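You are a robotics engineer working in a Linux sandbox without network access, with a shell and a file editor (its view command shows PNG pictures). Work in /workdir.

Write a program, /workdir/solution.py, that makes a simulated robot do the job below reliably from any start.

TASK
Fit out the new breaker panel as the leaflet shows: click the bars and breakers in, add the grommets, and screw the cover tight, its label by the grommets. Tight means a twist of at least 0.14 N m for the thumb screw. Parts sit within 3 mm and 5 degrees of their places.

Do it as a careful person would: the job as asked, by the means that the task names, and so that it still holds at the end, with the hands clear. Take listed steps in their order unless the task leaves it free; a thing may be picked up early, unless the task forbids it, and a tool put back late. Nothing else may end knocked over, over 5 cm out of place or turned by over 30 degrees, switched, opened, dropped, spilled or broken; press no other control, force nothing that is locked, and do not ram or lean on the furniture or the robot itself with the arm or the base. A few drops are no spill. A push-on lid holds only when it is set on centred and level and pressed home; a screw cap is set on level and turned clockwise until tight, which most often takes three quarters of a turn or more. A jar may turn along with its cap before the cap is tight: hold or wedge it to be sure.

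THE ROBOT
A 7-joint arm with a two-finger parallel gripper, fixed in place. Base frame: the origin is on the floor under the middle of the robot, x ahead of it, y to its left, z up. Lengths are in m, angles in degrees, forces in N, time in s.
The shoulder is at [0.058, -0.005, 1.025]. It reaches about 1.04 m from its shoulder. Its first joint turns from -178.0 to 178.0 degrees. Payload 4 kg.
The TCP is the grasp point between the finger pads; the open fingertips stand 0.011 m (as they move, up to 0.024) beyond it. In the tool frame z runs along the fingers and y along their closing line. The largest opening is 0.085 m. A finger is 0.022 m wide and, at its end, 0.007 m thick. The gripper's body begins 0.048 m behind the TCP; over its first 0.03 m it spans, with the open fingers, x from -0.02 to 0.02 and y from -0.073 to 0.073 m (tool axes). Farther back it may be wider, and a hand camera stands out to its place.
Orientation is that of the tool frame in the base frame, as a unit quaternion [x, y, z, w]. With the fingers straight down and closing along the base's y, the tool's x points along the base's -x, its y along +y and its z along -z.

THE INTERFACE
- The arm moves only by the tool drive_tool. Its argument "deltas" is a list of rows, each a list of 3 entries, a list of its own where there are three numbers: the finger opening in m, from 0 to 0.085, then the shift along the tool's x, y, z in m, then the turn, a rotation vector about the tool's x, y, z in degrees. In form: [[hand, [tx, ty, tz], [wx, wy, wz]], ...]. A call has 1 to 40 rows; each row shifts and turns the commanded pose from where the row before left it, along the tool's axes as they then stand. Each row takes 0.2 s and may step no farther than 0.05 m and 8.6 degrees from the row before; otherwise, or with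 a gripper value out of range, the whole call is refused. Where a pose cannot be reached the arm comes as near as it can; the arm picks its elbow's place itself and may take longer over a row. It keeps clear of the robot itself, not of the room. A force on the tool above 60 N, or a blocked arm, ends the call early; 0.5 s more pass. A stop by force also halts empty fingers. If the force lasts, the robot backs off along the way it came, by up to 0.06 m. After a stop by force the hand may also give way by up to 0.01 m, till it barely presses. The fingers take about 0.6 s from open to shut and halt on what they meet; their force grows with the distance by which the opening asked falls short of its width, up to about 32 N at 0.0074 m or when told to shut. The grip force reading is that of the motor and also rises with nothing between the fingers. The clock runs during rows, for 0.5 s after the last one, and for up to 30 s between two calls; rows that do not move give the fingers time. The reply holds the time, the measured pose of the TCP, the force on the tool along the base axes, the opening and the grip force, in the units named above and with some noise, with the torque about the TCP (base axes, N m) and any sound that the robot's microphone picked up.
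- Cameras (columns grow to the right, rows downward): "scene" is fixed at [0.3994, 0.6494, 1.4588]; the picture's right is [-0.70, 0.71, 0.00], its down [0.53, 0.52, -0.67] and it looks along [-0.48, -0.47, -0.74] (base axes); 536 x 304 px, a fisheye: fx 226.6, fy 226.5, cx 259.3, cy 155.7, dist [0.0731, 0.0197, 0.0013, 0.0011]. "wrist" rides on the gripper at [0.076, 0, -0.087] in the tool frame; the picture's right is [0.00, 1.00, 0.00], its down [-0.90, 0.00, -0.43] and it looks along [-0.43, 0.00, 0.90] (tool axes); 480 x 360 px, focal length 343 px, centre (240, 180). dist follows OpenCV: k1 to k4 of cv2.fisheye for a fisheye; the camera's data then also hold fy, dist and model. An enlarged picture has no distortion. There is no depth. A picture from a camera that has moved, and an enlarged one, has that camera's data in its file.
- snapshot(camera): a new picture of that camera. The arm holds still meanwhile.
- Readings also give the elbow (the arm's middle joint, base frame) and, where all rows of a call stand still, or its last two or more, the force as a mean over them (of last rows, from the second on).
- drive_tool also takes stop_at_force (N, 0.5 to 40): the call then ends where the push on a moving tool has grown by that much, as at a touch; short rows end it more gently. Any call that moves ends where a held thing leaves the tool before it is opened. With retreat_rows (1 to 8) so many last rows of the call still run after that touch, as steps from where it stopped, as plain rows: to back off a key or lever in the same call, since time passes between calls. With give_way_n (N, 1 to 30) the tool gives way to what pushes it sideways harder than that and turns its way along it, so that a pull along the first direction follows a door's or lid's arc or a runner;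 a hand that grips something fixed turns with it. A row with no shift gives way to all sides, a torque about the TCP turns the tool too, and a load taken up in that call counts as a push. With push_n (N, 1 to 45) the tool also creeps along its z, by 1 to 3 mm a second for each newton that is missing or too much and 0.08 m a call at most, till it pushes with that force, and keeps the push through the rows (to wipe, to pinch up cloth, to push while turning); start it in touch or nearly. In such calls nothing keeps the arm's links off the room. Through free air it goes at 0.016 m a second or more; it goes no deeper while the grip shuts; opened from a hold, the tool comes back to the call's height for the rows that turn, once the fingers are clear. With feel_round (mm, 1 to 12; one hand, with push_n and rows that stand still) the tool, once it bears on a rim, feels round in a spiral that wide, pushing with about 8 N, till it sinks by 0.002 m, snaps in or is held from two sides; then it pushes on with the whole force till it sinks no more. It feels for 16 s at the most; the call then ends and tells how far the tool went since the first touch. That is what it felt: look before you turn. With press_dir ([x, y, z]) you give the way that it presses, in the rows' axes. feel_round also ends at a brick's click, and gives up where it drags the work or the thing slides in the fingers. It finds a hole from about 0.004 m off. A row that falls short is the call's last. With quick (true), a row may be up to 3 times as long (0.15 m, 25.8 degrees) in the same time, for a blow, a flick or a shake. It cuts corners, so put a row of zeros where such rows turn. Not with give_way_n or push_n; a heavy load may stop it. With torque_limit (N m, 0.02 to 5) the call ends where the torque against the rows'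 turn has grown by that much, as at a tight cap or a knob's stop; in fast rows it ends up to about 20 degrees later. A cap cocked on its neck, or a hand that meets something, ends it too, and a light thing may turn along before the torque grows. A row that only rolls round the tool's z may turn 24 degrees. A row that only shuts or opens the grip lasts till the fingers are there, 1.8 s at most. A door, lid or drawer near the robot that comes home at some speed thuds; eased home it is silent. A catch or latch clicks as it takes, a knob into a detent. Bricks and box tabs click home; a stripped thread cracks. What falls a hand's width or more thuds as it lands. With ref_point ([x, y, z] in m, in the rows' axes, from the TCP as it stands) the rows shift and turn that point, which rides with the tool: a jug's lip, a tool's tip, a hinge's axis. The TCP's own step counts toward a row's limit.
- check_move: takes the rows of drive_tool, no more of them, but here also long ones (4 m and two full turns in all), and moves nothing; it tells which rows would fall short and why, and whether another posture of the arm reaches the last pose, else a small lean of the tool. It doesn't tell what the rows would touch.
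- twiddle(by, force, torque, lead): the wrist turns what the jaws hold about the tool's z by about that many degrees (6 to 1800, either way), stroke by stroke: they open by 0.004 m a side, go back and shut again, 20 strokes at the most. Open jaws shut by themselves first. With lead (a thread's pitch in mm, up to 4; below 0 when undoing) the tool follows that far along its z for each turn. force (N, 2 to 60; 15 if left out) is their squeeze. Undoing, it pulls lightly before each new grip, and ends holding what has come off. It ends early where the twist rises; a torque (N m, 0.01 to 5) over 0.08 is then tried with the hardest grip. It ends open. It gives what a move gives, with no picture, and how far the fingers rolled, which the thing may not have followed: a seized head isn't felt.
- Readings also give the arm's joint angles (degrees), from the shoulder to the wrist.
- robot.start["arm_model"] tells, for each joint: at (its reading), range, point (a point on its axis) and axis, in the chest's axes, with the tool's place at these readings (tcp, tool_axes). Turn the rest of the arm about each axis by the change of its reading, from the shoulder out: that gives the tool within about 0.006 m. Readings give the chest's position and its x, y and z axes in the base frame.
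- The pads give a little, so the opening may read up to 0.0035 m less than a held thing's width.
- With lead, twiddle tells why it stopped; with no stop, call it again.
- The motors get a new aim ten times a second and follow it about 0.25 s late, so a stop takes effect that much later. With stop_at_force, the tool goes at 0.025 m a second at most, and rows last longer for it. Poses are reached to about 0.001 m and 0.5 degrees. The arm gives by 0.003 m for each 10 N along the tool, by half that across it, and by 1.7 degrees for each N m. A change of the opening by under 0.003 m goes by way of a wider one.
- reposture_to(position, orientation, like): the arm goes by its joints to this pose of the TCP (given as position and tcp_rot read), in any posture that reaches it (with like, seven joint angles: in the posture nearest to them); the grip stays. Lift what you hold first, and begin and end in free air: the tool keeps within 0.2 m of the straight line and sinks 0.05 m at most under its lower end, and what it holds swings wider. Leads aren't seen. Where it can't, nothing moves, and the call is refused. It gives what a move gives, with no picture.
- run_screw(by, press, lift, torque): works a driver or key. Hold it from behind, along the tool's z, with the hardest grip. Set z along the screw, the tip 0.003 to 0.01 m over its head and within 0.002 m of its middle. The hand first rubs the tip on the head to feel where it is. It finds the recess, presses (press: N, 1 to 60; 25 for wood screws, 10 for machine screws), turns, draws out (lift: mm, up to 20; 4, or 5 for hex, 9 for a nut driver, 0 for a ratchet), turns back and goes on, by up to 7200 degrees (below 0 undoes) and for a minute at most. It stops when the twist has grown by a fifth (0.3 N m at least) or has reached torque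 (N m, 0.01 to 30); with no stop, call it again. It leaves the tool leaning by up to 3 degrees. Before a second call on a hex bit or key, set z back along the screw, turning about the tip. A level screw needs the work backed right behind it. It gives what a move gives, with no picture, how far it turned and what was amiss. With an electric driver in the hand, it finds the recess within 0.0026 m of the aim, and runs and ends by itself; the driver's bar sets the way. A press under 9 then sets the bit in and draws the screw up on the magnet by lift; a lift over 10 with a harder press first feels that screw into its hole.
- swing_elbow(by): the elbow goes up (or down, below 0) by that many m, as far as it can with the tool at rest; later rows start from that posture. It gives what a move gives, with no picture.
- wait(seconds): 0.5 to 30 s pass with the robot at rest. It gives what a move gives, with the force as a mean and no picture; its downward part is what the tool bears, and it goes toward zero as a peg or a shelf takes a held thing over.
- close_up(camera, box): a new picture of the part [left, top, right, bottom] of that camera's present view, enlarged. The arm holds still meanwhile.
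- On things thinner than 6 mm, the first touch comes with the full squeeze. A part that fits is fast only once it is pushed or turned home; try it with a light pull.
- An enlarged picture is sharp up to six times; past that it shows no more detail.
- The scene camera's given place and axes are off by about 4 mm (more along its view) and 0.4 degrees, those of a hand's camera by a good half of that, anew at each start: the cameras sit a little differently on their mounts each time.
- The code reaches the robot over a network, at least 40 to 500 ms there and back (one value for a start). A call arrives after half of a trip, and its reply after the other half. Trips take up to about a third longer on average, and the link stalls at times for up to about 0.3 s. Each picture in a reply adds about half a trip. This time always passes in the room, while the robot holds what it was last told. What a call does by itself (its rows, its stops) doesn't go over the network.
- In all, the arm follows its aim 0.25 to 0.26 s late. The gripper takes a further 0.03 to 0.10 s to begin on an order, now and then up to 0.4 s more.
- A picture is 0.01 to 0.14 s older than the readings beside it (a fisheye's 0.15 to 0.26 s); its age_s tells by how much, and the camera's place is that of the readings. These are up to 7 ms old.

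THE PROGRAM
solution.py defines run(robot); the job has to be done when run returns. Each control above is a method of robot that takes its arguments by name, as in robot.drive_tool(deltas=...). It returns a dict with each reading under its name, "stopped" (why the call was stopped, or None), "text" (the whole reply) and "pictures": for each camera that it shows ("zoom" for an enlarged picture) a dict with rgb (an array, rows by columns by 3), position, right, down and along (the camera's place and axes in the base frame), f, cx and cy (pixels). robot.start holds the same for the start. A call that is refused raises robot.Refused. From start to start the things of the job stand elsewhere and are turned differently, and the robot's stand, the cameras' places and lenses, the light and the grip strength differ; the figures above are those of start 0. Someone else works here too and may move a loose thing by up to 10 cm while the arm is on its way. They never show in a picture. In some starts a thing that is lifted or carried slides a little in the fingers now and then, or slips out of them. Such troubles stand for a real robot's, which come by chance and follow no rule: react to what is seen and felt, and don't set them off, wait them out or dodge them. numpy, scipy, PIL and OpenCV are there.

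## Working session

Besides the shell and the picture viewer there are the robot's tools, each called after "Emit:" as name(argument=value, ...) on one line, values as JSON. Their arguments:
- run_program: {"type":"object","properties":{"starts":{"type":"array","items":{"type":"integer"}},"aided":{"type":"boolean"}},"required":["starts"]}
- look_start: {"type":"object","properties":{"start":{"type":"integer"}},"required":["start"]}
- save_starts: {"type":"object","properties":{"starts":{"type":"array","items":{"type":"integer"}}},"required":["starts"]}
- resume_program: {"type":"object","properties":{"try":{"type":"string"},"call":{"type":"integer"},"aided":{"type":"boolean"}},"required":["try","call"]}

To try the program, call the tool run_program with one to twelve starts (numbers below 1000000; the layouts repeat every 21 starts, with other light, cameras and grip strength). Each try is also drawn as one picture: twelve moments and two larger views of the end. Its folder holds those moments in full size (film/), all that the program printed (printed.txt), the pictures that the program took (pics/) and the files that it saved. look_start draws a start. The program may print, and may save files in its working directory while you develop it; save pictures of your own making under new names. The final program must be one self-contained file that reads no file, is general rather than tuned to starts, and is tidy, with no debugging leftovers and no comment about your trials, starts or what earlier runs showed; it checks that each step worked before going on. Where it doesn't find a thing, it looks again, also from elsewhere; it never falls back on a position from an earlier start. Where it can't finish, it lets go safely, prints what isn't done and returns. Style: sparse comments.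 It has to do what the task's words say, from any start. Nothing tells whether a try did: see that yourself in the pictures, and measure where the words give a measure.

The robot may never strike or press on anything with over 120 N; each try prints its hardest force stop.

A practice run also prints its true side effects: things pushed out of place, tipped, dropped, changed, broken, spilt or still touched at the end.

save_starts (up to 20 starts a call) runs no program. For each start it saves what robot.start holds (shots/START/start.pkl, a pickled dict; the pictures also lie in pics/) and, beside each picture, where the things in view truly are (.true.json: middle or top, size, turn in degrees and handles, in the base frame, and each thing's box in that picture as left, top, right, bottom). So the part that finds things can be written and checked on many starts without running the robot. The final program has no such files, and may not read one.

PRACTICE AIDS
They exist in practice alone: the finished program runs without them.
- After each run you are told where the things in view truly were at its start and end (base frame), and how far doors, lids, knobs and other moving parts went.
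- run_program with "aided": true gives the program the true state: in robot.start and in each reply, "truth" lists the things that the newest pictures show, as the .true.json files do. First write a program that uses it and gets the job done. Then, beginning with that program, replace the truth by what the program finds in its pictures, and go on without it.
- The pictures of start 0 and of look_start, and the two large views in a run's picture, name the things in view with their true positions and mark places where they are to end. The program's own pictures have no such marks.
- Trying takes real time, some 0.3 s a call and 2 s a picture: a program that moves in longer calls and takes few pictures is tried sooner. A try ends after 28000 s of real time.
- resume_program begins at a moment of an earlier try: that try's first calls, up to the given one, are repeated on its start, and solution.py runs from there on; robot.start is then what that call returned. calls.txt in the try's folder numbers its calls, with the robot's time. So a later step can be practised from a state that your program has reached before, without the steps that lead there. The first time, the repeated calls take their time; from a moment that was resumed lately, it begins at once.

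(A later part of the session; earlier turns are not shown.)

```bash
cd /workdir && cat src/g_job.py
```

```text
# ---------------------------------------------------------------- handling

HEAD, THREAD, LEAD = 0.019, 0.005, 0.0008
TIGHT, HARD = 0.145, 0.24
INSIDE = Solids.of([(-157, 157, -92, 92, 0, 200)])
TRIES = ((1, 0), (-1, 0), (0, 1), (0, -1), (1, 1), (-1, -1), (1, -1), (-1, 1), (2, 0), (-2, 0), (0, 2), (0, -2))


class Seat:
    """A place in the box (mm): where a part ends, from where it goes in and how hard it is pushed.
    Where reach is short, a part may go in tilted toward the front."""

    def __init__(self, shape, x, y, z, entry, push, clicks=False, aside=0, tilts=(0,)):
        self.shape, self.spot, self.push, self.clicks, self.tilts = shape, np.array([x, y, z]) * MM, push, clicks, tilts
        self.entry, self.aside, self.thing = entry * MM, aside * MM, None
        self.hover = np.array([self.aside, 0, self.entry + 0.012])

    @property
    def filled(self):
        return self.thing is not None and self.thing.placed


def leaflet_seats():
    """Bars, breakers from the left, grommets, cover and screws, in the leaflet's order."""
    seats = [Seat(NEUTRAL_BAR, 0, 65, SEAT, 5.5, 10, True, tilts=(0, 1.5, 3, 4.5)), Seat(GROUND_BAR, 0, -65, SEAT, 5.5, 10, True)]
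    left = -6 * PITCH
    for shape in (MAIN, DOUBLE, RED_20, BLUE_15, YELLOW_GF, RED_20, RED_20, BLUE_15, YELLOW_GF, BLUE_15):
        width = PITCH * (2 if shape in (MAIN, DOUBLE) else 1)
        seats.append(Seat(shape, left + width / 2, 0, BUS, 6.5, 14, True, 15))
        left += width
    seats += [Seat(GROMMET, x, -93, NOTCH, RIM - NOTCH, 8) for x in (-80, 0, 80)]
    seats += [Seat(COVER, 0, 0, RIM, 10, 4)]
    return seats + [Seat(SCREW, x, y, RIM - 6, 9, 3) for x, y in HOLES]


class Crank:
    """The arc on which the tool goes round a screw, clockwise from begin to end (degrees)."""

    def __init__(self, arm, seated, hold, begin, end):
        self.arm, self.seated, self.hold, self.begin, self.end = arm, seated, hold, begin, end
        self.start = seated * Pose(R=about(2, begin)) * hold
        self.pace = 18 if np.linalg.norm(hold.p[:2]) < MM and hold.R[2, 2] < -0.999 else 8.2

    @property
    def angle(self):
        return self.begin + 20 - (self.begin + 20 - (self.seated.inverse() * self.arm.pose * self.hold.inverse()).yaw) % 360

    def swivel(self, to, pace, sink=0, **options):
        angles = np.linspace(self.angle, to, int(abs(to - self.angle) / pace) + 2)
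        arc = self.seated * Pose(np.outer(np.linspace(0, sink, len(angles)), -UP), about(2, angles)) * self.hold
        self.arm.follow(Pose.join([Pose.stack([self.arm.pose]), arc[1:]]), quick=pace > 8.5, **options)

    def twist(self, by, pace, torque):
        """Turns on by that much or to the arc's end; True if the screw withstands the torque."""
        to = max(self.angle - by, self.end)
        self.swivel(to, pace, 0.0003 + (self.angle - to) / 360 * LEAD, torque_limit=torque)
        return 'torque' in self.arm.stopped

    def go_back(self):
        self.swivel(self.begin, self.pace, settle=1)
        if np.linalg.norm(self.arm.pose.p - self.start.p) > 0.0015 or angle_of(self.arm.pose.R @ self.start.R.T) > 3:
            self.arm.home_in(self.start, 0.001, 2)


class Fitter(Planner):
    def __init__(self, robot):
        super().__init__(robot)
        self.seats = leaflet_seats()
        self.held = self.hold = self.width = None

    @property
    def held_pose(self):
        return self.arm.pose * self.hold.inverse()

    def opening_for(self, tool, width, world):
        """The widest useful opening that keeps the fingers off the neighbours."""
        rooms = np.array([0.009, 0.006, 0.0045, ROOM])
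        tools = Pose.stack([tool])
        gap = np.array([self.room(tools, width, world, room)[0] for room in rooms])
        return min(width + 2 * rooms[np.argmax(gap >= min(gap[-1], 0.004) - 3e-4)], 0.085)

    def inspect(self, thing):
        """Measures the thing anew from where the hand is."""
        shape, view = thing.shape, self.arm.picture()
        seen = Sighting(self.evidence(shape, [view], thing), thing.pose, FLAT, (4, 3, 2, 1.5, 1, 0.7))
        log(' inspect', shape.name, seen.fit, seen.colour, seen.edge, (seen.pose.p - thing.pose.p) / MM, turn_vector(seen.pose.R @ thing.pose.R.T)[2])
        keep(self, 'inspect', view, shape, seen.pose)
        if seen.fit < 0.45 or seen.edge < 0.25 and seen.colour < 0.2 or seen.lead < -0.1:
            thing.lose()
            raise Mishap(f'the {shape.name} is not where it was')
        if thing.last is not None or thing.views:
            thing.views.append(view)
            evidence = self.evidence(shape, thing.views, thing)
            steady, best = self.sight(evidence, thing.pose), self.sight(evidence, thing.pose, shape.twins)
            log(' twins', steady.merit, best.merit)
            if best.merit > steady.merit + 0.02 * len(thing.views):
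                thing.pose = best.pose
                raise Mishap(f'the {shape.name} lies otherwise than it seemed')
            if len(thing.views) > 1 and self.slack(shape, thing.pose) is FREE:
                seen = steady
        thing.pose = seen.pose
        self.review([view], thing.middle, 0.15, thing)
        if self.lost():
            raise Mishap('a neighbour is not where it was')

    def approach(self, thing, move):
        """Brings the fingers round the thing, or beside it; gives their opening."""
        arm, world = self.arm, self.solids(thing)

        def opening():
            if move.rough:
                return min(move.width + 2 * move.slop, 0.085)
            return self.opening_for(thing.pose * move.hold, move.width, world)

        arm.opening = opening()
        reached = self.travel((thing.pose * move.hold).backed(0.055))
        if reached:
            self.inspect(thing)
            tool = thing.pose * move.hold
            if self.room(Pose.stack([tool]), move.width, world, move.slop)[0] < -0.002:
                raise Mishap(f'the {thing.shape.name} needs another grip')
            arm.opening, arm.aim = opening(), arm.pose
            arm.move(tool.backed(0.04), settle=1)
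            if arm.move(tool, step=0.01, stop_at_force=5) or np.linalg.norm(arm.pose.p - tool.p) < 0.003:
                arm.home_in(tool, 0.0008, 2)
                return arm.opening
            log(' blocked', (arm.pose.p - tool.p) / MM, arm.force, arm.stopped[:40])
            self.let_go(arm.opening)
        self.misses.append(thing.pose * move.hold)
        if reached:
            thing.lose()
        raise Mishap(f'the {thing.shape.name} was not reached')

    def pick(self, thing, move):
        arm, opening = self.arm, self.approach(thing, move)
        tool = thing.pose * move.hold
        arm.grip(move.width - 0.011)
        arm.hold_still(1)
        log(' grip', arm.width / MM, (arm.pose.p - tool.p) / MM, arm.force)
        if not -0.004 - 0.002 * move.rough < arm.width - move.width < (0.02 if move.rough else 0.0028):
            self.misses.append(tool)
            self.let_go(opening)
            thing.lose()
            raise Mishap(f'the {thing.shape.name} was missed')
        off = arm.pose.R.T @ (tool.p - arm.pose.p)
        twist = turn_vector(arm.pose.R.T @ tool.R)
        self.hold = move.hold * Pose(off * [1, 0, 1], about(1, twist[1])).inverse()
        self.held, self.width, thing.views = thing, max(move.width, arm.width * move.rough), []

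    def slide(self, thing, move):
        """Drags or pushes the thing over what it lies on; it has to be looked for afterwards."""
        arm, opening = self.arm, self.approach(thing, move)
        self.misses.append(arm.pose)
        arm.grip(move.width - 0.007)
        start = arm.pose
        arm.move(move.slid(arm.aim).raised(MM), step=0.005, angle=3, stop_at_force=15)
        log(' slid', arm.width / MM, (arm.pose.p - start.p) @ self.panel.R / MM, arm.force, arm.stopped[:40])
        thing.pose = thing.pose.moved((arm.pose.p - start.p) * [1, 1, 0])
        thing.lose()
        if not move.width:
            arm.move(arm.aim.moved(-0.003 * unit(move.push)))
        self.let_go(opening)

    def let_go(self, opening):
        """Opens the fingers and draws them back."""
        arm = self.arm
        arm.grip(opening)
        self.held = None
        arm.move(arm.aim.backed(0.025), step=0.008, stop_at_force=8)
        arm.move(arm.aim.backed(0.03), step=0.015, settle=2)

    def check_grip(self):
        arm, thing = self.arm, self.held
        if 'left the tool' in arm.stopped or arm.width < arm.opening + min(0.003, 0.4 * self.width):
            thing.pose, self.held = self.held_pose, None
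            log(' DROP', thing.shape.name, self.panel.inverse().of(thing.middle) / MM, arm.width, arm.heard)
            thing.lose()
            arm.move(arm.aim.raised(0.06), step=0.02)
            raise Mishap(f'the {thing.shape.name} slipped out of the fingers')

    def carry(self, pose, over=()):
        """Takes the held thing to a pose, low and slowly."""
        arm, thing = self.arm, self.held
        load, world = self.load(thing.shape, self.hold, self.width), self.solids(thing)
        for margin in (0.03,) * (thing.shape is COVER) + (0.014, 0.009, 0.005):
            stops = self.way(pose * self.hold, load, world, margin, laden=True, over=over)
            arrived = stops and arm.move(*stops, step=0.02, angle=4 if thing.shape is COVER else 8.2, settle=2)
            log(' carry', arrived, arm.force, stops and [q.p[2] - self.table for q in stops], arm.stopped)
            self.check_grip()
            if arrived:
                return
        raise Blocked(f'there is no way to carry the {thing.shape.name}')

    def skim(self, spots):
        """Takes the held thing low over the bench to the first of the spots that has room, if any."""
        thing = self.held
        poses = Pose.stack([thing.shape.resting(*spot[:2], self.table + 0.035, thing.pose.R) for spot in spots])
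        free = gaps(self.load(thing.shape, self.hold, self.width), poses * self.hold, self.solids(thing)).min(1) > 0.019
        log(' skim', free.tolist())
        if free.any():
            with contextlib.suppress(Blocked):
                self.carry(poses[free.argmax()])

    def bring(self, seat, target):
        """Carries a part to its seat. Breakers and screws go over the box's wall well away from the bench's edge."""
        x, y, _ = self.panel.inverse().of(self.held.middle) / MM
        gates = [self.on_panel(np.sign(x) * 200, 10)] if seat.aside and abs(x) > 160 and y < -30 else []
        if seat.shape is SCREW and y < -170:
            self.skim([self.on_panel(np.clip(x, -135, 135), front) for front in (-130, -140, -150)])
            gates = [self.on_panel(np.clip(x, -135, 135), -65)]
        self.carry(target.moved(self.panel.R @ seat.hover), gates)

    def look_in_hand(self):
        """Measures how the thing sits in the fingers, since it may have slid."""
        arm, shape = self.arm, self.held.shape
        arm.hold_still(1)
        self.check_grip()
        view = arm.picture().expect(self.scenery(self.held))

        def fit(pose, slack):
            pose, fits = align(shape, pose, [view], slack, (2, 1.5, 1, 0.5, 0.3, 0.3), arm.pose.R)
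            return fits.mean(), pose

        slack = (0.003, 0.0005, 0.003, 0.05, 0.05, 0.005) if shape is COVER else (0.002, 0.0001, 0.002, 0.002, 0.03, 0.002)
        steady = fit(self.held_pose, (0.0007, 0.0001, 0.0001, 0.002, 0.002, 0.002))[0]
        slid, pose = max((fit(self.held_pose.raised(-slide), slack) for slide in (0, 0.003, 0.006, 0.009)), key=lambda f: f[0])
        log(' in hand', shape.name, steady, slid, (pose.of(shape.middle) - self.held_pose.of(shape.middle)) @ self.panel.R / MM, turn_vector(arm.pose.R.T @ pose.R @ self.held_pose.R.T @ arm.pose.R))
        keep(self, 'hand', view, shape, self.held_pose)
        if slid > max(steady + 0.12, 0.5):
            self.hold = pose.inverse() * arm.pose

    def lower(self, target, force, beyond):
        """Goes straight down till the force is met; gives the height that is left."""
        arm = self.arm
        arm.move(arm.aim.raised(target.p[2] - self.held_pose.p[2] - beyond), step=0.004, stop_at_force=force, settle=1)
        log(' lower', (self.held_pose.p - target.p) @ self.panel.R / MM, arm.force, arm.heard, arm.stopped[:50])
        self.check_grip()
        return self.held_pose.p[2] - target.p[2]

    def feel(self, target, force):
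        self.arm.feel_down(force, 3)
        log(' felt', (self.held_pose.p - target.p) @ self.panel.R / MM, self.arm.force, self.arm.heard)
        self.check_grip()
        return self.held_pose.p[2] - target.p[2]

    def hover(self, pose, within=0.0004):
        self.arm.move(pose * self.hold, step=0.008, settle=1)
        self.check_grip()
        self.arm.home_in(pose * self.hold, within)
        self.check_grip()

    def release(self):
        thing, arm = self.held, self.arm
        thing.pose = self.held_pose
        self.let_go(self.opening_for(arm.pose, self.width, self.solids(thing)))

    def set_down(self, target):
        thing = self.held
        self.carry(target.raised(0.012))
        self.look_in_hand()
        self.hover(target.raised(0.005), 0.001)
        self.lower(target, 5 if thing.shape is COVER else 2, 0.03)
        self.release()
        thing.pose = self.settled(thing.shape, thing.pose)

    def put_aside(self):
        """Sets down what is in the hand: on a free place, or else right where it is."""
        arm, thing = self.arm, self.held
        thing.pose = self.held_pose
        for target in list(self.havens(thing, self.solids(thing))):
            with contextlib.suppress(Mishap):
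                if self.held:
                    self.set_down(target)
        if self.held:
            arm.move(arm.aim.raised(self.table - arm.aim.p[2]), step=0.005, stop_at_force=6)
            self.release()
        thing.lose()

    def holds_fast(self):
        """Tries the part with a light pull."""
        arm = self.arm
        held = not arm.move(arm.aim.raised(0.008), step=0.002, stop_at_force=5)
        log(' pull', held, arm.force, arm.stopped[:50])
        self.check_grip()
        return held

    def push_in(self, seat, target, feeling):
        """One try at pushing the held part home from where it hovers."""
        arm = self.arm
        left = self.lower(target, seat.push, 0.008)
        for _ in range(feeling):
            if 'snap' not in arm.heard and left > 0.0025:
                left = self.feel(target, seat.push)
        if not seat.clicks:
            return left < (0.01 if seat.shape is GROMMET else 0.0025)
        if 'snap' not in arm.heard and left < 0.0035:
            left = self.lower(target, 2 * seat.push, 0.014)
        return 'snap' in arm.heard or left < 0.001 and self.holds_fast()

    def tap_cover(self, seat, target):
        """Feels how far a screw stands out of the fingers, which a look along it can't tell."""
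        arm = self.arm
        spot = target.moved(self.panel.R @ [-0.009 * np.sign(seat.spot[0]), 0, seat.entry - MM])
        self.hover(spot.raised(0.011), 0.001)
        left = self.lower(spot, seat.push, 0.008)
        self.hold = self.held_pose.raised(-left).inverse() * arm.pose
        arm.move(arm.aim.raised(0.004))

    def insert(self, seat, target):
        """Pushes the held part home, trying round about where it lands on an edge."""
        arm, thing = self.arm, self.held
        for i, (dx, dy) in enumerate(((0, 0),) * 2 + TRIES):
            if i in (0, 1, 4, 8):
                self.tap_cover(seat, target) if seat.shape is SCREW else self.look_in_hand()
            self.hover(target.moved(self.panel.R @ [dx * MM, dy * MM, seat.entry + 0.003]))
            if self.push_in(seat, target, (i < 2 and seat.shape is not COVER) * (1 + (seat.shape is SCREW))):
                self.release()
                thing.pose, thing.fast = target, seat.clicks
                return
            arm.move(arm.aim.raised(target.p[2] + seat.entry + 0.005 - self.held_pose.p[2]), step=0.005)
            self.check_grip()
        self.misses.append(target * self.hold)
        raise Mishap(f'the {thing.shape.name} does not go in')

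    def verify(self, thing):
        """Looks whether the part sits where it was put."""
        shape, target = thing.shape, thing.pose
        if shape is COVER:
            self.measure(thing)
            holes = np.c_[HOLES, np.zeros(4)] * MM
            off = thing.pose.of(holes) - target.of(holes)
            log(' holes', off @ self.panel.R / MM)
            if np.linalg.norm(off[:, :2], axis=1).max() > 0.0022 or np.abs(off[:, 2]).max() > 0.0025:
                raise Mishap('the cover is not in its place')
            thing.pose = Pose(np.r_[thing.pose.p[:2], target.p[2]], about(2, thing.pose.yaw))
        else:
            view = self.arm.picture()
            slack = (0.0007, 0.0007, 0.004) if shape is SCREW else (0.003,) * 3
            seen = Sighting(self.evidence(shape, [view], thing), target, slack + (0.03,) * 3, (3, 2, 1.5, 1, 0.7))
            keep(self, 'placed', view, shape, target)
            off, twist = seen.pose.of(shape.middle) - thing.middle, between(seen.pose.R[:, 2], target.R[:, 2])
            log(' verify', seen.fit, seen.colour, seen.edge, off @ self.panel.R / MM, turn_vector(seen.pose.R @ target.R.T) @ self.panel.R)
            if not thing.fast and (seen.fit < 0.45 or np.linalg.norm(off) > 0.0028 or twist > 5):
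                thing.lose()
                raise Mishap(f'the {shape.name} is not in its place')
        thing.placed = True

    def sits_in(self, thing, goal):
        x, y, z = thing.middle - goal.of(thing.shape.middle)
        return np.hypot(x, y) < 0.002 and -0.007 < z < 0.002 and thing.shape.apart(thing.pose.R, goal.R) < 4

    def over_box(self, thing):
        return gaps(thing.shape.solids, Pose.stack([thing.pose]), INSIDE.at(self.panel)).min() < 0

    def advance(self, seat, loose):
        """Makes one move with one of the loose things."""
        thing, move = self.next_move(loose, seat)
        seat.thing = thing
        if move.push is not None:
            self.slide(thing, move)
            return
        self.pick(thing, move)
        if move.final:
            self.bring(seat, move.target)
            self.insert(seat, move.target)
            self.verify(thing)
        else:
            self.set_down(move.target)
            if move.rough:
                thing.lose()

    def install(self, seat):
        shape, goal = seat.shape, self.panel * Pose(seat.spot)
        for _ in range(16):
            try:
                while self.lost():
                    self.seek(self.lost()[0])
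                loose = [thing for thing in self.things if thing.shape is shape and not thing.placed]
                loose = [thing for thing in loose if self.over_box(thing)] or loose
                loose.sort(key=lambda thing: (not self.sits_in(thing, goal), thing is not seat.thing,
                                              np.linalg.norm(thing.middle - goal.p)))
                if shape in (GROMMET, SCREW) and self.sits_in(loose[0], goal):
                    seat.thing, loose[0].pose, loose[0].placed = loose[0], goal, True
                elif shape is COVER and not loose[0].views:
                    self.measure(loose[0])
                else:
                    self.advance(seat, loose)
            except Mishap as mishap:
                log('MISHAP', mishap)
                if self.held:
                    self.put_aside()
            if seat.filled:
                return
        raise Failure(f'the {shape.name} could not be fitted')

    def crank(self, seat):
        """The hold and arc that allow the longest turn about a screw."""
        grips, seated = grips_of(SCREW), self.panel * Pose(seat.spot - UP * THREAD)
        costs = self.options(SCREW, seated * Pose(np.zeros((3, 3)), about(2, [0, 5, 10])), self.solids(seat.thing), 65, 0.01)
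        easy = costs.transpose(1, 0, 2).reshape(72, -1) < grips.cost + 3
        runs = np.zeros(easy.shape)
        for i in range(144):
            runs[i % 72] = (runs[(i - 1) % 72] + 1) * easy[i % 72]
        merit = 2 * np.log(np.clip(runs, 0.01, 50)) - 2 * grips.cost - 2 * grips.poses.R[:, 2, 2]
        merit -= 20 * np.linalg.norm(grips.poses.p[:, :2], axis=1)
        top, g = np.unravel_index(merit.argmax(), merit.shape)
        log(' strokes', runs[top, g] * 5 - 5, grips.poses.p[g] / MM, grips.poses.R[g, :, 2], grips.cost[g])
        if runs[top, g] < 4:
            raise Failure('a thumb screw is out of reach')
        return Crank(self.arm, seated, grips.poses[g], 5 * top, 5 * (top + 1 - min(runs[top, g], 51)))

    def take_crank(self, seat):
        """Brings the open fingers round a screw's head."""
        arm = self.arm
        for _ in range(4):
            if abs(arm.joints[2]) > 20:
                self.travel(self.overview(0))
                self.unfold()
            crank, arm.opening = self.crank(seat), HEAD + 0.009
            if self.travel(crank.start.backed(0.035)):
                if arm.move(crank.start, step=0.008, stop_at_force=6):
                    arm.home_in(crank.start, 0.0006, 3)
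                    return crank
                self.let_go(arm.opening)
            self.misses += [crank.start] * 2
        raise Failure('there is no way to a thumb screw')

    def tighten(self, seat):
        """Runs the screw down stroke by stroke till, freshly gripped, it withstands the twist that counts as tight."""
        arm, crank, turned = self.arm, self.take_crank(seat), 0
        opening, needed = arm.opening, 360 * THREAD / LEAD
        while turned < 2 * needed:
            arm.grip(0)
            if abs(arm.width - HEAD) > 0.004:
                break
            tight = turned > 0.75 * needed and crank.twist(20, 4, TIGHT)
            crank.twist(*(30, 6) if tight else (360, crank.pace), HARD)
            log('  stroke', int(turned), int(crank.begin - crank.angle), tight, 'torque' in arm.stopped, arm.width / MM, arm.force, arm.heard)
            if tight:
                seat.thing.pose, seat.thing.fast = crank.seated, True
                break
            turned += max(crank.begin - crank.angle, 40)
            arm.grip(opening)
            crank.go_back()
        self.let_go(opening)

    def fit_out(self):
        self.survey()
        for count, seat in enumerate(self.seats, 1):
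            if seat.shape is COVER:
                self.review(self.look_twice(self.on_panel(0, -60, 60), 0.3), self.panel.p, 0.2)
            for earlier in self.seats[:count]:
                if not earlier.filled:
                    self.install(earlier)
                if seat.shape is SCREW and earlier.shape is GROMMET:
                    earlier.thing.fast = True
            log('FILLED', count - 1)
        for attempt, seat in itertools.product(range(3), self.seats[-len(HOLES):]):
            if attempt and not seat.thing.fast:
                seat.thing.lose()
                self.install(seat)
            if not seat.thing.fast:
                self.tighten(seat)

    def stand_clear(self):
        """Leaves the hand empty, open and above the work."""
        if self.held:
            self.put_aside()
        if self.panel is not None and self.travel(self.overview(0)):
            self.arm.grip(0.085)

    def undone(self):
        missing = [f'{seat.shape.name} not fitted' for seat in self.seats if not seat.filled]
        return missing + ['thumb screw not known to be tight' for seat in self.seats[-len(HOLES):]
                          if seat.filled and not seat.thing.fast]


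def run(robot):
    fitter = Fitter(robot)
    for step in (fitter.fit_out, fitter.stand_clear):
        try:
            step()
        except (Failure, Mishap, robot.Refused) as trouble:
            print(f'Stopped: {trouble}.')
    undone = fitter.undone()
    print('Not done: ' + ', '.join(undone) + '.' if undone else 'The panel is fitted out and its cover is tight.')
```

View /workdir/my/ends.png

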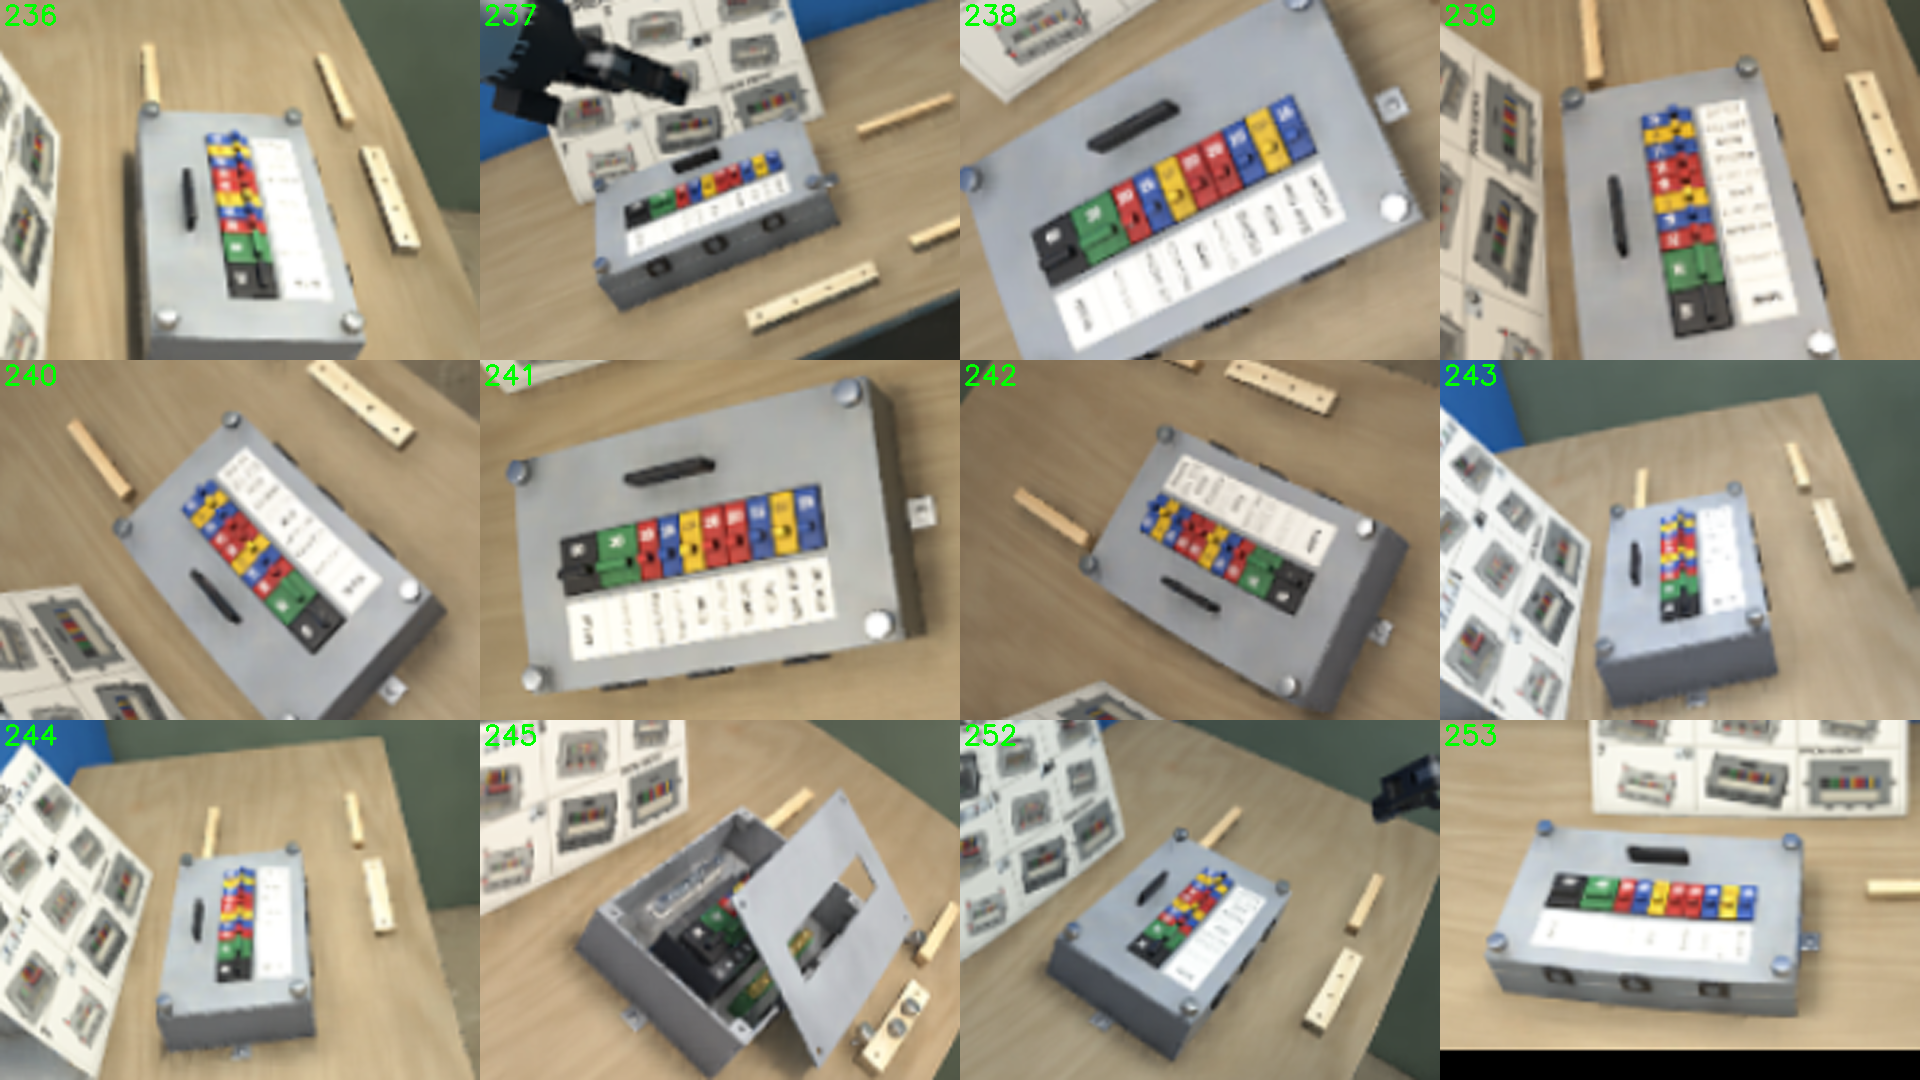

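View /workdir/runs/028_start245/film.png

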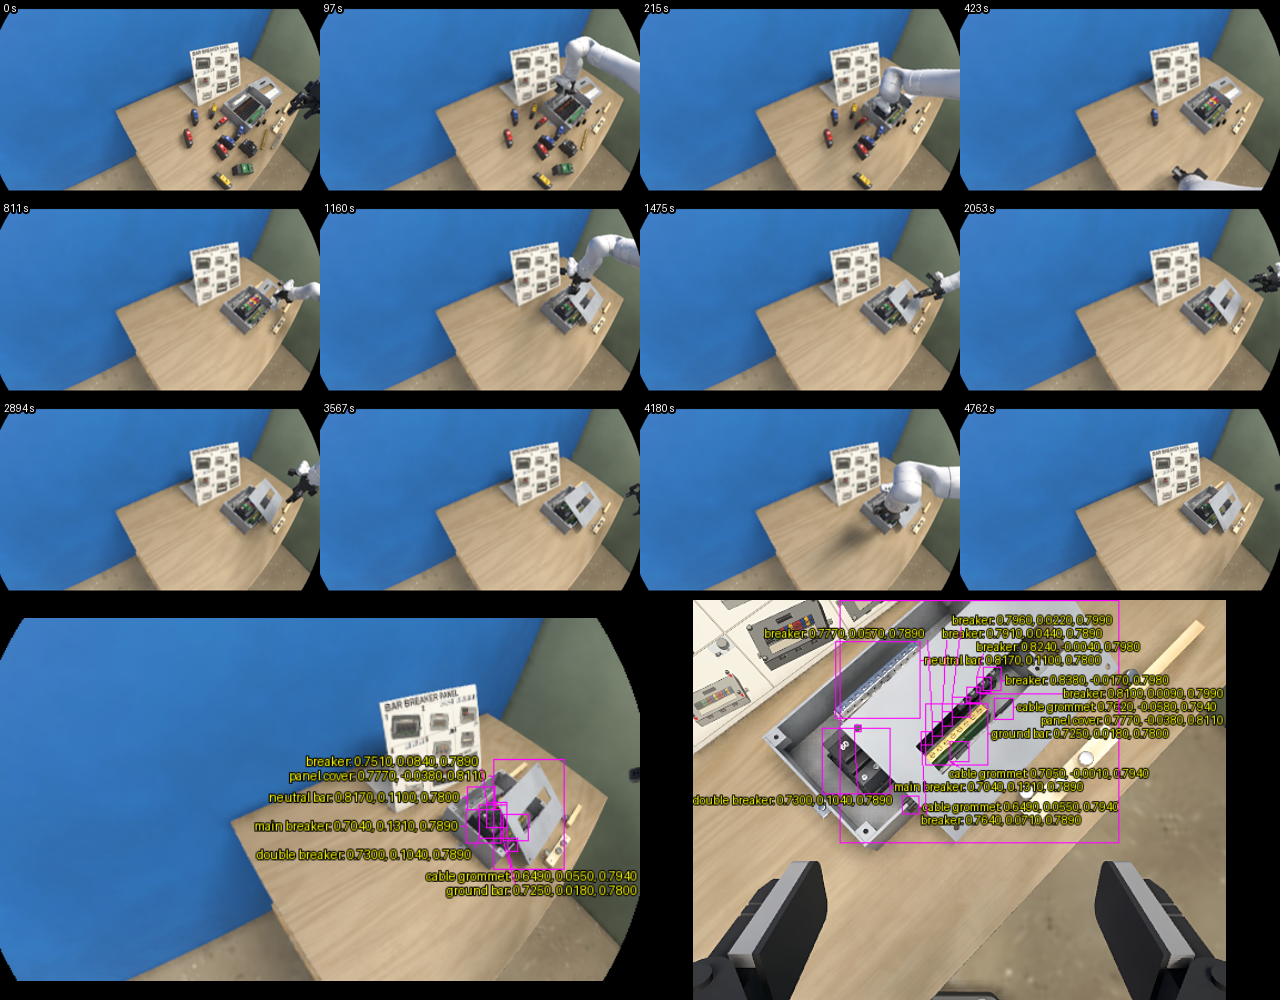

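```bash
cd /workdir && cat runs/028_start245/printed.txt; head -c 2500 runs/028_start245/calls.txt; echo; wc runs/028_start245/calls.txt; ls runs/028_start245/pics | grep png | tr '\n' ' '; cat src/d_arm.py
```

```text
Stopped: the cover could not be fitted.
Not done: grommet not fitted, grommet not fitted, grommet not fitted, cover not fitted, thumb screw not fitted, thumb screw not fitted, thumb screw not fitted, thumb screw not fitted.
1 5.3 s drive_tool
2 7.3 s reposture_to
3 8.9 s drive_tool
4 8.9 s snapshot
5 12.8 s drive_tool
6 12.8 s snapshot
7 15.4 s drive_tool
8 15.5 s snapshot
9 19.4 s drive_tool
10 19.5 s snapshot
11 26.9 s drive_tool
12 26.9 s snapshot
13 30.1 s drive_tool
14 30.2 s snapshot
15 33.2 s drive_tool
16 33.2 s snapshot
17 35.1 s drive_tool
18 35.2 s snapshot
19 37.1 s drive_tool
20 37.2 s snapshot
21 39.1 s drive_tool
22 39.1 s snapshot
23 42.5 s drive_tool
24 42.5 s snapshot
25 44.4 s drive_tool
26 44.5 s snapshot
27 47.0 s drive_tool
28 47.1 s snapshot
29 73.1 s drive_tool
30 73.2 s snapshot
31 74.7 s drive_tool
32 76.9 s drive_tool
33 77.8 s drive_tool
34 78.8 s drive_tool
35 79.8 s drive_tool
36 80.5 s drive_tool
37 85.9 s drive_tool
38 86.7 s drive_tool
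39 86.8 s snapshot
40 88.1 s drive_tool
41 89.1 s drive_tool
42 90.1 s drive_tool
43 91.0 s drive_tool
44 93.0 s drive_tool
45 94.0 s drive_tool
46 95.5 s drive_tool
47 97.1 s drive_tool
48 97.2 s snapshot
49 103.5 s drive_tool
50 103.6 s snapshot
51 104.8 s drive_tool
52 107.0 s drive_tool
53 107.9 s drive_tool
54 108.9 s drive_tool
55 109.7 s drive_tool
56 113.4 s drive_tool
57 114.2 s drive_tool
58 114.2 s snapshot
59 115.6 s drive_tool
60 116.6 s drive_tool
61 117.6 s drive_tool
62 118.5 s drive_tool
63 119.5 s drive_tool
64 120.5 s drive_tool
65 122.2 s drive_tool
66 123.4 s drive_tool
67 124.9 s drive_tool
68 126.5 s drive_tool
69 126.6 s snapshot
70 133.5 s drive_tool
71 133.6 s snapshot
72 134.8 s drive_tool
73 137.0 s drive_tool
74 138.2 s drive_tool
75 138.9 s drive_tool
76 146.1 s drive_tool
77 146.9 s drive_tool
78 146.9 s snapshot
79 148.5 s drive_tool
80 149.7 s drive_tool
81 150.6 s drive_tool
82 151.6 s drive_tool
83 152.6 s drive_tool
84 153.7 s drive_tool
85 155.5 s drive_tool
86 157.3 s drive_tool
87 159.0 s drive_tool
88 160.6 s drive_tool
89 160.6 s snapshot
90 164.3 s drive_tool
91 164.4 s snapshot
92 165.6 s drive_tool
93 167.8 s drive_tool
94 168.8 s drive_tool
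95 169.7 s drive_tool
96 170.5 s drive_tool
97 176.7 s drive_tool
98 178.3 s drive_tool
99 179.6 s drive_tool
100 181.7 s drive_tool
101 181.8 s snapshot
102 184.5 s drive_tool
103 184.6 s snapshot
104 190.5 s drive_tool
105 190.6 s snapshot
106 193.1 s drive_tool
107 193.2 s snapshot
108 203.7 s drive_tool
109 203.7 s snapshot
110 205.3 s drive_tool
111 207.4 s drive_tool
112 208.4 s drive_tool
113 209.4 s drive_tool
114 210.3 s drive_tool
115 211.1 s drive_tool
116 214.6 s drive_tool
117 215.4 s drive_tool
118 215.5 s snapshot
11
 1431  5724 33008 runs/028_start245/calls.txt
000_scene.png 000_wrist.png 005_wrist.png 008_wrist.png 010_wrist.png 013_wrist.png 016_wrist.png 018_wrist.png 021_wrist.png 023_wrist.png 025_wrist.png 028_wrist.png 030_wrist.png 033_wrist.png 035_wrist.png 038_wrist.png 049_wrist.png 060_wrist.png 063_wrist.png 072_wrist.png 085_wrist.png 088_wrist.png 096_wrist.png 1000_wrist.png 1002_wrist.png 1004_wrist.png 1006_wrist.png 1008_wrist.png 1010_wrist.png 1012_wrist.png 1014_wrist.png 1016_wrist.png 1019_wrist.png 1021_wrist.png 1023_wrist.png 1025_wrist.png 1027_wrist.png 1029_wrist.png 1031_wrist.png 1033_wrist.png 1035_wrist.png 1037_wrist.png 1039_wrist.png 1041_wrist.png 1043_wrist.png 1046_wrist.png 1048_wrist.png 1050_wrist.png 1053_wrist.png 1055_wrist.png 1067_wrist.png 1069_wrist.png 1071_wrist.png 1073_wrist.png 1076_wrist.png 1078_wrist.png 1080_wrist.png 1082_wrist.png 1084_wrist.png 1086_wrist.png 1088_wrist.png 108_wrist.png 1090_wrist.png 1092_wrist.png 1094_wrist.png 1097_wrist.png 1099_wrist.png 1101_wrist.png 1103_wrist.png 1105_wrist.png 1107_wrist.png 1109_wrist.png 1111_wrist.png 1113_wrist.png 1115_wrist.png 1117_wrist.png 1119_wrist.png 111_wrist.png 1121_wrist.png 1124_wrist.png 1126_wrist.png 1128_wrist.png 1130_wrist.png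 1132_wrist.png 1134_wrist.png 1136_wrist.png 1138_wrist.png 1140_wrist.png 1142_wrist.png 1144_wrist.png 1146_wrist.png 1148_wrist.png 1150_wrist.png 1152_wrist.png 1154_wrist.png 1157_wrist.png 1159_wrist.png 1161_wrist.png 1163_wrist.png 1165_wrist.png 1167_wrist.png 1169_wrist.png 1171_wrist.png 1173_wrist.png 1175_wrist.png 1177_wrist.png 1179_wrist.png 1181_wrist.png 1183_wrist.png 1185_wrist.png 1187_wrist.png 1189_wrist.png 1191_wrist.png 1193_wrist.png 1196_wrist.png 1198_wrist.png 1200_wrist.png 1202_wrist.png 1204_wrist.png 1206_wrist.png 1208_wrist.png 1210_wrist.png 1212_wrist.png 1215_wrist.png 1217_wrist.png 1219_wrist.png 1221_wrist.png 1223_wrist.png 1225_wrist.png 1227_wrist.png 1229_wrist.png 122_wrist.png 1231_wrist.png 1234_wrist.png 1236_wrist.png 1238_wrist.png 1240_wrist.png 1242_wrist.png 1245_wrist.png 1247_wrist.png 1249_wrist.png 124_wrist.png 1251_wrist.png 1253_wrist.png 1255_wrist.png 1257_wrist.png 1259_wrist.png 1261_wrist.png 1263_wrist.png 1266_wrist.png 1268_wrist.png 1270_wrist.png 1272_wrist.png 1274_wrist.png 1276_wrist.png 1278_wrist.png 127_wrist.png 1280_wrist.png 1282_wrist.png 1284_wrist.png 1286_wrist.png 1288_wrist.png 1290_wrist.png 1292_wrist.png 1294_wrist.png 1296_wrist.png 1298_wrist.png 129_wrist.png 1300_wrist.png 1302_wrist.png 1304_wrist.png 1306_wrist.png 1308_wrist.png 1310_wrist.png 1312_wrist.png 1314_wrist.png 1316_wrist.png 1319_wrist.png 1321_wrist.png 1323_wrist.png 1325_wrist.png 1327_wrist.png 1329_wrist.png 132_wrist.png 1331_wrist.png 1333_wrist.png 1335_wrist.png 1337_wrist.png 1339_wrist.png 1341_wrist.png 1343_wrist.png 1345_wrist.png 1347_wrist.png 1349_wrist.png 1351_wrist.png 1353_wrist.png 1355_wrist.png 1357_wrist.png 1359_wrist.png 1361_wrist.png 1363_wrist.png 1365_wrist.png 1367_wrist.png 1369_wrist.png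 1371_wrist.png 1373_wrist.png 1375_wrist.png 1377_wrist.png 1379_wrist.png 1381_wrist.png 1383_wrist.png 1385_wrist.png 1388_wrist.png 1390_wrist.png 1392_wrist.png 1394_wrist.png 1396_wrist.png 1398_wrist.png 1400_wrist.png 1402_wrist.png 1404_wrist.png 1416_wrist.png 1418_wrist.png 1420_wrist.png 1422_wrist.png 1425_wrist.png 1427_wrist.png 1429_wrist.png 142_wrist.png 1431_wrist.png 1433_wrist.png 1435_wrist.png 1437_wrist.png 1439_wrist.png 1441_wrist.png 1443_wrist.png 1445_wrist.png 1447_wrist.png 1449_wrist.png 1461_wrist.png 1463_wrist.png 1465_wrist.png 1467_wrist.png 1470_wrist.png 1472_wrist.png 1474_wrist.png 1476_wrist.png 1479_wrist.png 1481_wrist.png 1483_wrist.png 1485_wrist.png 1487_wrist.png 1489_wrist.png 1491_wrist.png 1493_wrist.png 1496_wrist.png 1498_wrist.png 1500_wrist.png 1502_wrist.png 1504_wrist.png 1506_wrist.png 1508_wrist.png 154_wrist.png 156_wrist.png 165_wrist.png 175_wrist.png 177_wrist.png 187_wrist.png 199_wrist.png 201_wrist.png 211_wrist.png 223_wrist.png 225_wrist.png 235_wrist.png 244_wrist.png 246_wrist.png 254_wrist.png 267_wrist.png 269_wrist.png 278_wrist.png 289_wrist.png 291_wrist.png 300_wrist.png 312_wrist.png 314_wrist.png 324_wrist.png 326_wrist.png 329_wrist.png 331_wrist.png 333_wrist.png 342_wrist.png 349_wrist.png 356_wrist.png 366_wrist.png 368_wrist.png 377_wrist.png 386_wrist.png 394_wrist.png 400_wrist.png 403_wrist.png 411_wrist.png 418_wrist.png 426_wrist.png 438_wrist.png 440_wrist.png 448_wrist.png 460_wrist.png 462_wrist.png 464_wrist.png 466_wrist.png 468_wrist.png 470_wrist.png 483_wrist.png 485_wrist.png 487_wrist.png 489_wrist.png 491_wrist.png 505_wrist.png 507_wrist.png 509_wrist.png 511_wrist.png 514_wrist.png 526_wrist.png 528_wrist.png 530_wrist.png 532_wrist.png 534_wrist.png 548_wrist.png 550_wrist.png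 552_wrist.png 554_wrist.png 556_wrist.png 570_wrist.png 572_wrist.png 574_wrist.png 576_wrist.png 578_wrist.png 592_wrist.png 594_wrist.png 596_wrist.png 598_wrist.png 600_wrist.png 611_wrist.png 613_wrist.png 616_wrist.png 618_wrist.png 621_wrist.png 623_wrist.png 625_wrist.png 627_wrist.png 629_wrist.png 631_wrist.png 634_wrist.png 636_wrist.png 638_wrist.png 640_wrist.png 642_wrist.png 644_wrist.png 647_wrist.png 649_wrist.png 652_wrist.png 654_wrist.png 656_wrist.png 658_wrist.png 660_wrist.png 662_wrist.png 665_wrist.png 667_wrist.png 669_wrist.png 671_wrist.png 673_wrist.png 675_wrist.png 679_wrist.png 681_wrist.png 683_wrist.png 685_wrist.png 687_wrist.png 689_wrist.png 691_wrist.png 693_wrist.png 696_wrist.png 698_wrist.png 700_wrist.png 702_wrist.png 704_wrist.png 706_wrist.png 708_wrist.png 710_wrist.png 713_wrist.png 715_wrist.png 717_wrist.png 719_wrist.png 722_wrist.png 724_wrist.png 726_wrist.png 728_wrist.png 731_wrist.png 733_wrist.png 735_wrist.png 737_wrist.png 739_wrist.png 741_wrist.png 743_wrist.png 746_wrist.png 748_wrist.png 750_wrist.png 752_wrist.png 754_wrist.png 756_wrist.png 758_wrist.png 761_wrist.png 763_wrist.png 765_wrist.png 767_wrist.png 769_wrist.png 771_wrist.png 773_wrist.png 775_wrist.png 777_wrist.png 780_wrist.png 782_wrist.png 784_wrist.png 786_wrist.png 788_wrist.png 790_wrist.png 792_wrist.png 794_wrist.png 796_wrist.png 798_wrist.png 800_wrist.png 803_wrist.png 805_wrist.png 808_wrist.png 810_wrist.png 812_wrist.png 814_wrist.png 816_wrist.png 818_wrist.png 820_wrist.png 822_wrist.png 824_wrist.png 837_wrist.png 839_wrist.png 841_wrist.png 843_wrist.png 846_wrist.png 848_wrist.png 850_wrist.png 852_wrist.png 854_wrist.png 856_wrist.png 858_wrist.png 860_wrist.png 863_wrist.png 865_wrist.png 867_wrist.png 869_wrist.png 872_wrist.png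 874_wrist.png 876_wrist.png 878_wrist.png 880_wrist.png 882_wrist.png 885_wrist.png 888_wrist.png 890_wrist.png 892_wrist.png 894_wrist.png 896_wrist.png 898_wrist.png 900_wrist.png 902_wrist.png 904_wrist.png 906_wrist.png 908_wrist.png 910_wrist.png 912_wrist.png 915_wrist.png 917_wrist.png 919_wrist.png 921_wrist.png 923_wrist.png 926_wrist.png 928_wrist.png 930_wrist.png 932_wrist.png 934_wrist.png 936_wrist.png 938_wrist.png 940_wrist.png 943_wrist.png 945_wrist.png 947_wrist.png 949_wrist.png 951_wrist.png 953_wrist.png 955_wrist.png 957_wrist.png 959_wrist.png 961_wrist.png 964_wrist.png 966_wrist.png 968_wrist.png 970_wrist.png 972_wrist.png 974_wrist.png 976_wrist.png 978_wrist.png 980_wrist.png 982_wrist.png 985_wrist.png 987_wrist.png 990_wrist.png 992_wrist.png 994_wrist.png 996_wrist.png 998_wrist.png # ---------------------------------------------------------------- arm

DOWN = np.diag([-1.0, 1.0, -1.0])
STILL = [0.0, 0.0, 0.0]


class Arm:
    """Turns poses into rows and keeps track of the commanded pose."""

    def __init__(self, robot):
        self.robot, start = robot, robot.start
        self.mount, self.bias, self.tone = Pose(), EYE, TABLE_TONE
        self.read(start)
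        self.aim, self.opening = self.pose, 0.085
        points = np.array(start['arm_model']['point']) + start['chest position']
        self.shoulder = np.r_[points[0, :2], points[1, 2]]
        self.upper, self.fore = np.linalg.norm(points[3] - points[1]), np.linalg.norm(points[5] - points[3])
        self.wrist = np.linalg.norm(points[5] - start['position']) - 0.002
        self.lens = self.pose.inverse() * camera_pose(start['pictures']['wrist'])
        self.gain = max(1.0, 120 / max(np.percentile(start['pictures']['wrist']['rgb'].mean(2), 75), 10))

    @property
    def pose(self):
        return Pose(self.reading.p, self.bias @ self.reading.R)

    def read(self, reply):
        self.reading = Pose(reply['position'], Rotation.from_quat(reply['tcp_rot']).as_matrix())
        self.width, self.joints = reply['gripper_width'], np.array(reply['joint angles'])
        self.force = np.array(reply.get('mean force', reply['wrist_force']))
        self.stopped, self.heard = reply['stopped'] or '', str(reply.get('heard', ''))

    def posture(self, poses):
        """Joint angles with the elbow up, and the shoulder's distance from the wrist."""
        x, z = poses.R[..., 0], poses.R[..., 2]
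        w = poses.p - z * self.wrist - self.shoulder
        span, a, b = np.linalg.norm(w, axis=-1), self.upper, self.fore
        bend = np.degrees(np.arccos(np.clip((span ** 2 - a * a - b * b) / (2 * a * b), -1, 1)))
        lift = between(w, UP) - np.degrees(np.arccos(np.clip((a * a + span ** 2 - b * b) / (2 * a * span), -1, 1)))
        pan = np.degrees(np.arctan2(w[..., 1], w[..., 0]))
        frame = about(2, pan) @ about(1, lift + bend)
        v = np.einsum('...i,...ij->...j', z, frame)
        twist, pitch = np.degrees(np.arctan2(v[..., 1], v[..., 0])), between(v, UP)
        v = np.einsum('...i,...ij->...j', -x, frame @ about(2, twist) @ about(1, pitch))
        roll = -np.degrees(np.arctan2(v[..., 1], v[..., 0]))
        return np.stack([pan, lift, 0 * pan, bend, -twist, pitch, roll], -1), span

    def strain(self, poses):
        """0 for an easy pose, over 1 for one out of reach."""
        q, span = self.posture(poses)
        full = self.upper + self.fore
        terms = [(span - full + 0.036) / 0.03, (q[..., 3] - 122) / 16, (q[..., 5] - 100) / 13, (28 - q[..., 5]) / 18,
                 (np.abs(q[..., 4]) - 85) / 35, (np.abs(q[..., 6]) - 135) / 27, (2 - q[..., 1]) / 25]
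        return np.maximum(np.max(terms, 0), 0)

    def drawn_in(self, poses, span):
        """The poses, moved level toward the shoulder where the wrist would be farther from it than the span."""
        w = poses.p - poses.R[..., 2] * self.wrist - self.shoulder
        span = np.maximum(span, self.upper + self.fore - 0.008)
        excess = np.maximum(np.hypot(w[:, 0], w[:, 1]) - np.sqrt(np.maximum(span ** 2 - w[:, 2] ** 2, 0)), 0)
        return poses.moved(-unit(w * [1, 1, 0]) * excess[:, None])

    def line(self, start, end, count):
        """Poses from start to end, rolling the way that the last joint allows."""
        lean = swing(start.R[:, 2], end.R[:, 2])
        rest = (turn(lean) @ start.R).T @ end.R
        roll = np.degrees(np.arctan2(rest[1, 0], rest[0, 0]))
        t = np.linspace(0, 1, 13)

        def at(t, roll):
            return Pose(start.p + np.outer(t, end.p - start.p), turn(np.outer(t, lean)) @ start.R @ about(2, t * roll))

        last = np.unwrap(self.posture(at(t, roll))[0][:, 6], period=360)
        if abs(last[-1]) > 180 and abs(roll) > 20:
            roll -= 360 * np.sign(roll)
        return self.drawn_in(at(np.linspace(0, 1, count + 1), roll), self.posture(Pose.stack([start, end]))[1].max())

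    def route(self, stops, start=None, step=0.045, angle=8.2):
        """The poses that the rows lead through, the start first."""
        poses = [Pose.stack([start or self.aim])]
        for end in stops:
            begin = poses[-1][-1]
            rough = self.line(begin, end, 12)
            turned = angle_of(transposed(rough.R[:-1]) @ rough.R[1:]).max() * 12
            count = int(max(12 * np.linalg.norm(np.diff(rough.p, axis=0), axis=1).max() / step, turned / angle)) + 1
            poses.append(self.line(begin, end, count)[1:])
        return Pose.join(poses)

    def follow(self, route, settle=0, **options):
        """Drives along a route that begins at the commanded pose; True if nothing stopped it."""
        steps, heard = route[:-1].inverse() * route[1:], ''
        rows = [[self.opening, shift.tolist(), twist.tolist()] for shift, twist in zip(steps.p, turn_vector(steps.R))]
        rows += [[self.opening, STILL, STILL]] * settle
        for first in range(0, len(rows), 40):
            self.read(self.robot.drive_tool(deltas=rows[first:first + 40], **options))
            heard = self.heard = heard + self.heard
            if self.stopped:
                self.aim = self.pose
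                return False
        self.aim = route[-1]
        if np.linalg.norm(self.force) < 7 and not options:
            off = self.pose.p - self.aim.p
            if np.linalg.norm(off) > 0.006 or angle_of(self.pose.R @ self.aim.R.T) > 3:
                self.aim, self.stopped = self.pose, 'fell short'
                return False
            self.aim = Pose(self.aim.p + 0.25 * off, turn(0.25 * turn_vector(self.pose.R @ self.aim.R.T)) @ self.aim.R)
        return True

    def move(self, *stops, step=0.045, angle=8.2, settle=0, **options):
        return self.follow(self.route(stops, step=step, angle=angle), settle, **options)

    def home_in(self, target, within=0.0004, tries=5):
        """Corrects the tool's pose by its readings, in free air."""
        for _ in range(tries):
            off, twist = target.p - self.pose.p, turn_vector(target.R @ self.pose.R.T)
            if np.linalg.norm(off * [1, 1, 0.5]) < within and np.linalg.norm(twist) < 900 * within:
                break
            self.aim = self.pose
            if not self.move(Pose(self.pose.p + 0.7 * off, turn(0.7 * twist) @ self.pose.R), step=0.01, settle=1):
                return False
        self.aim = self.pose
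        return True

    def hold_still(self, rows=2):
        self.read(self.robot.drive_tool(deltas=[[self.opening, STILL, STILL]] * rows))

    def feel_down(self, force, width):
        """Presses straight down and feels round for a way in."""
        self.read(self.robot.drive_tool(deltas=[[self.opening, STILL, STILL]] * 3, push_n=force, feel_round=width,
                                        press_dir=(self.pose.R.T @ -UP).tolist()))
        self.aim = self.pose

    def grip(self, opening):
        self.opening = float(np.clip(opening, 0, 0.085))
        self.hold_still(1)

    def reposture(self, pose):
        like = self.posture(pose)[0]
        try:
            self.read(self.robot.reposture_to(position=pose.p.tolist(), like=like.tolist(),
                                              orientation=Rotation.from_matrix(pose.R).as_quat().tolist()))
        except self.robot.Refused:
            return False
        self.aim = self.pose if self.stopped else pose
        return not self.stopped

    def picture(self):
        return View(self.robot.snapshot(camera='wrist')['pictures']['wrist'], self)

    def viewpoint(self, target, distance, heading, lean=0, roll=0):
        """The tool's pose for a camera that looks at the target, leaning from plumb toward heading."""
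        tool = about(2, heading + 180) @ DOWN
        level = turn(swing((tool @ self.lens.R)[:, 2], -UP)) @ tool
        R = turn(about(2, heading)[:, 1] * -lean) @ about(2, roll) @ level
        return Pose(target - (R @ self.lens.R)[:, 2] * distance - R @ self.lens.p, R)
```

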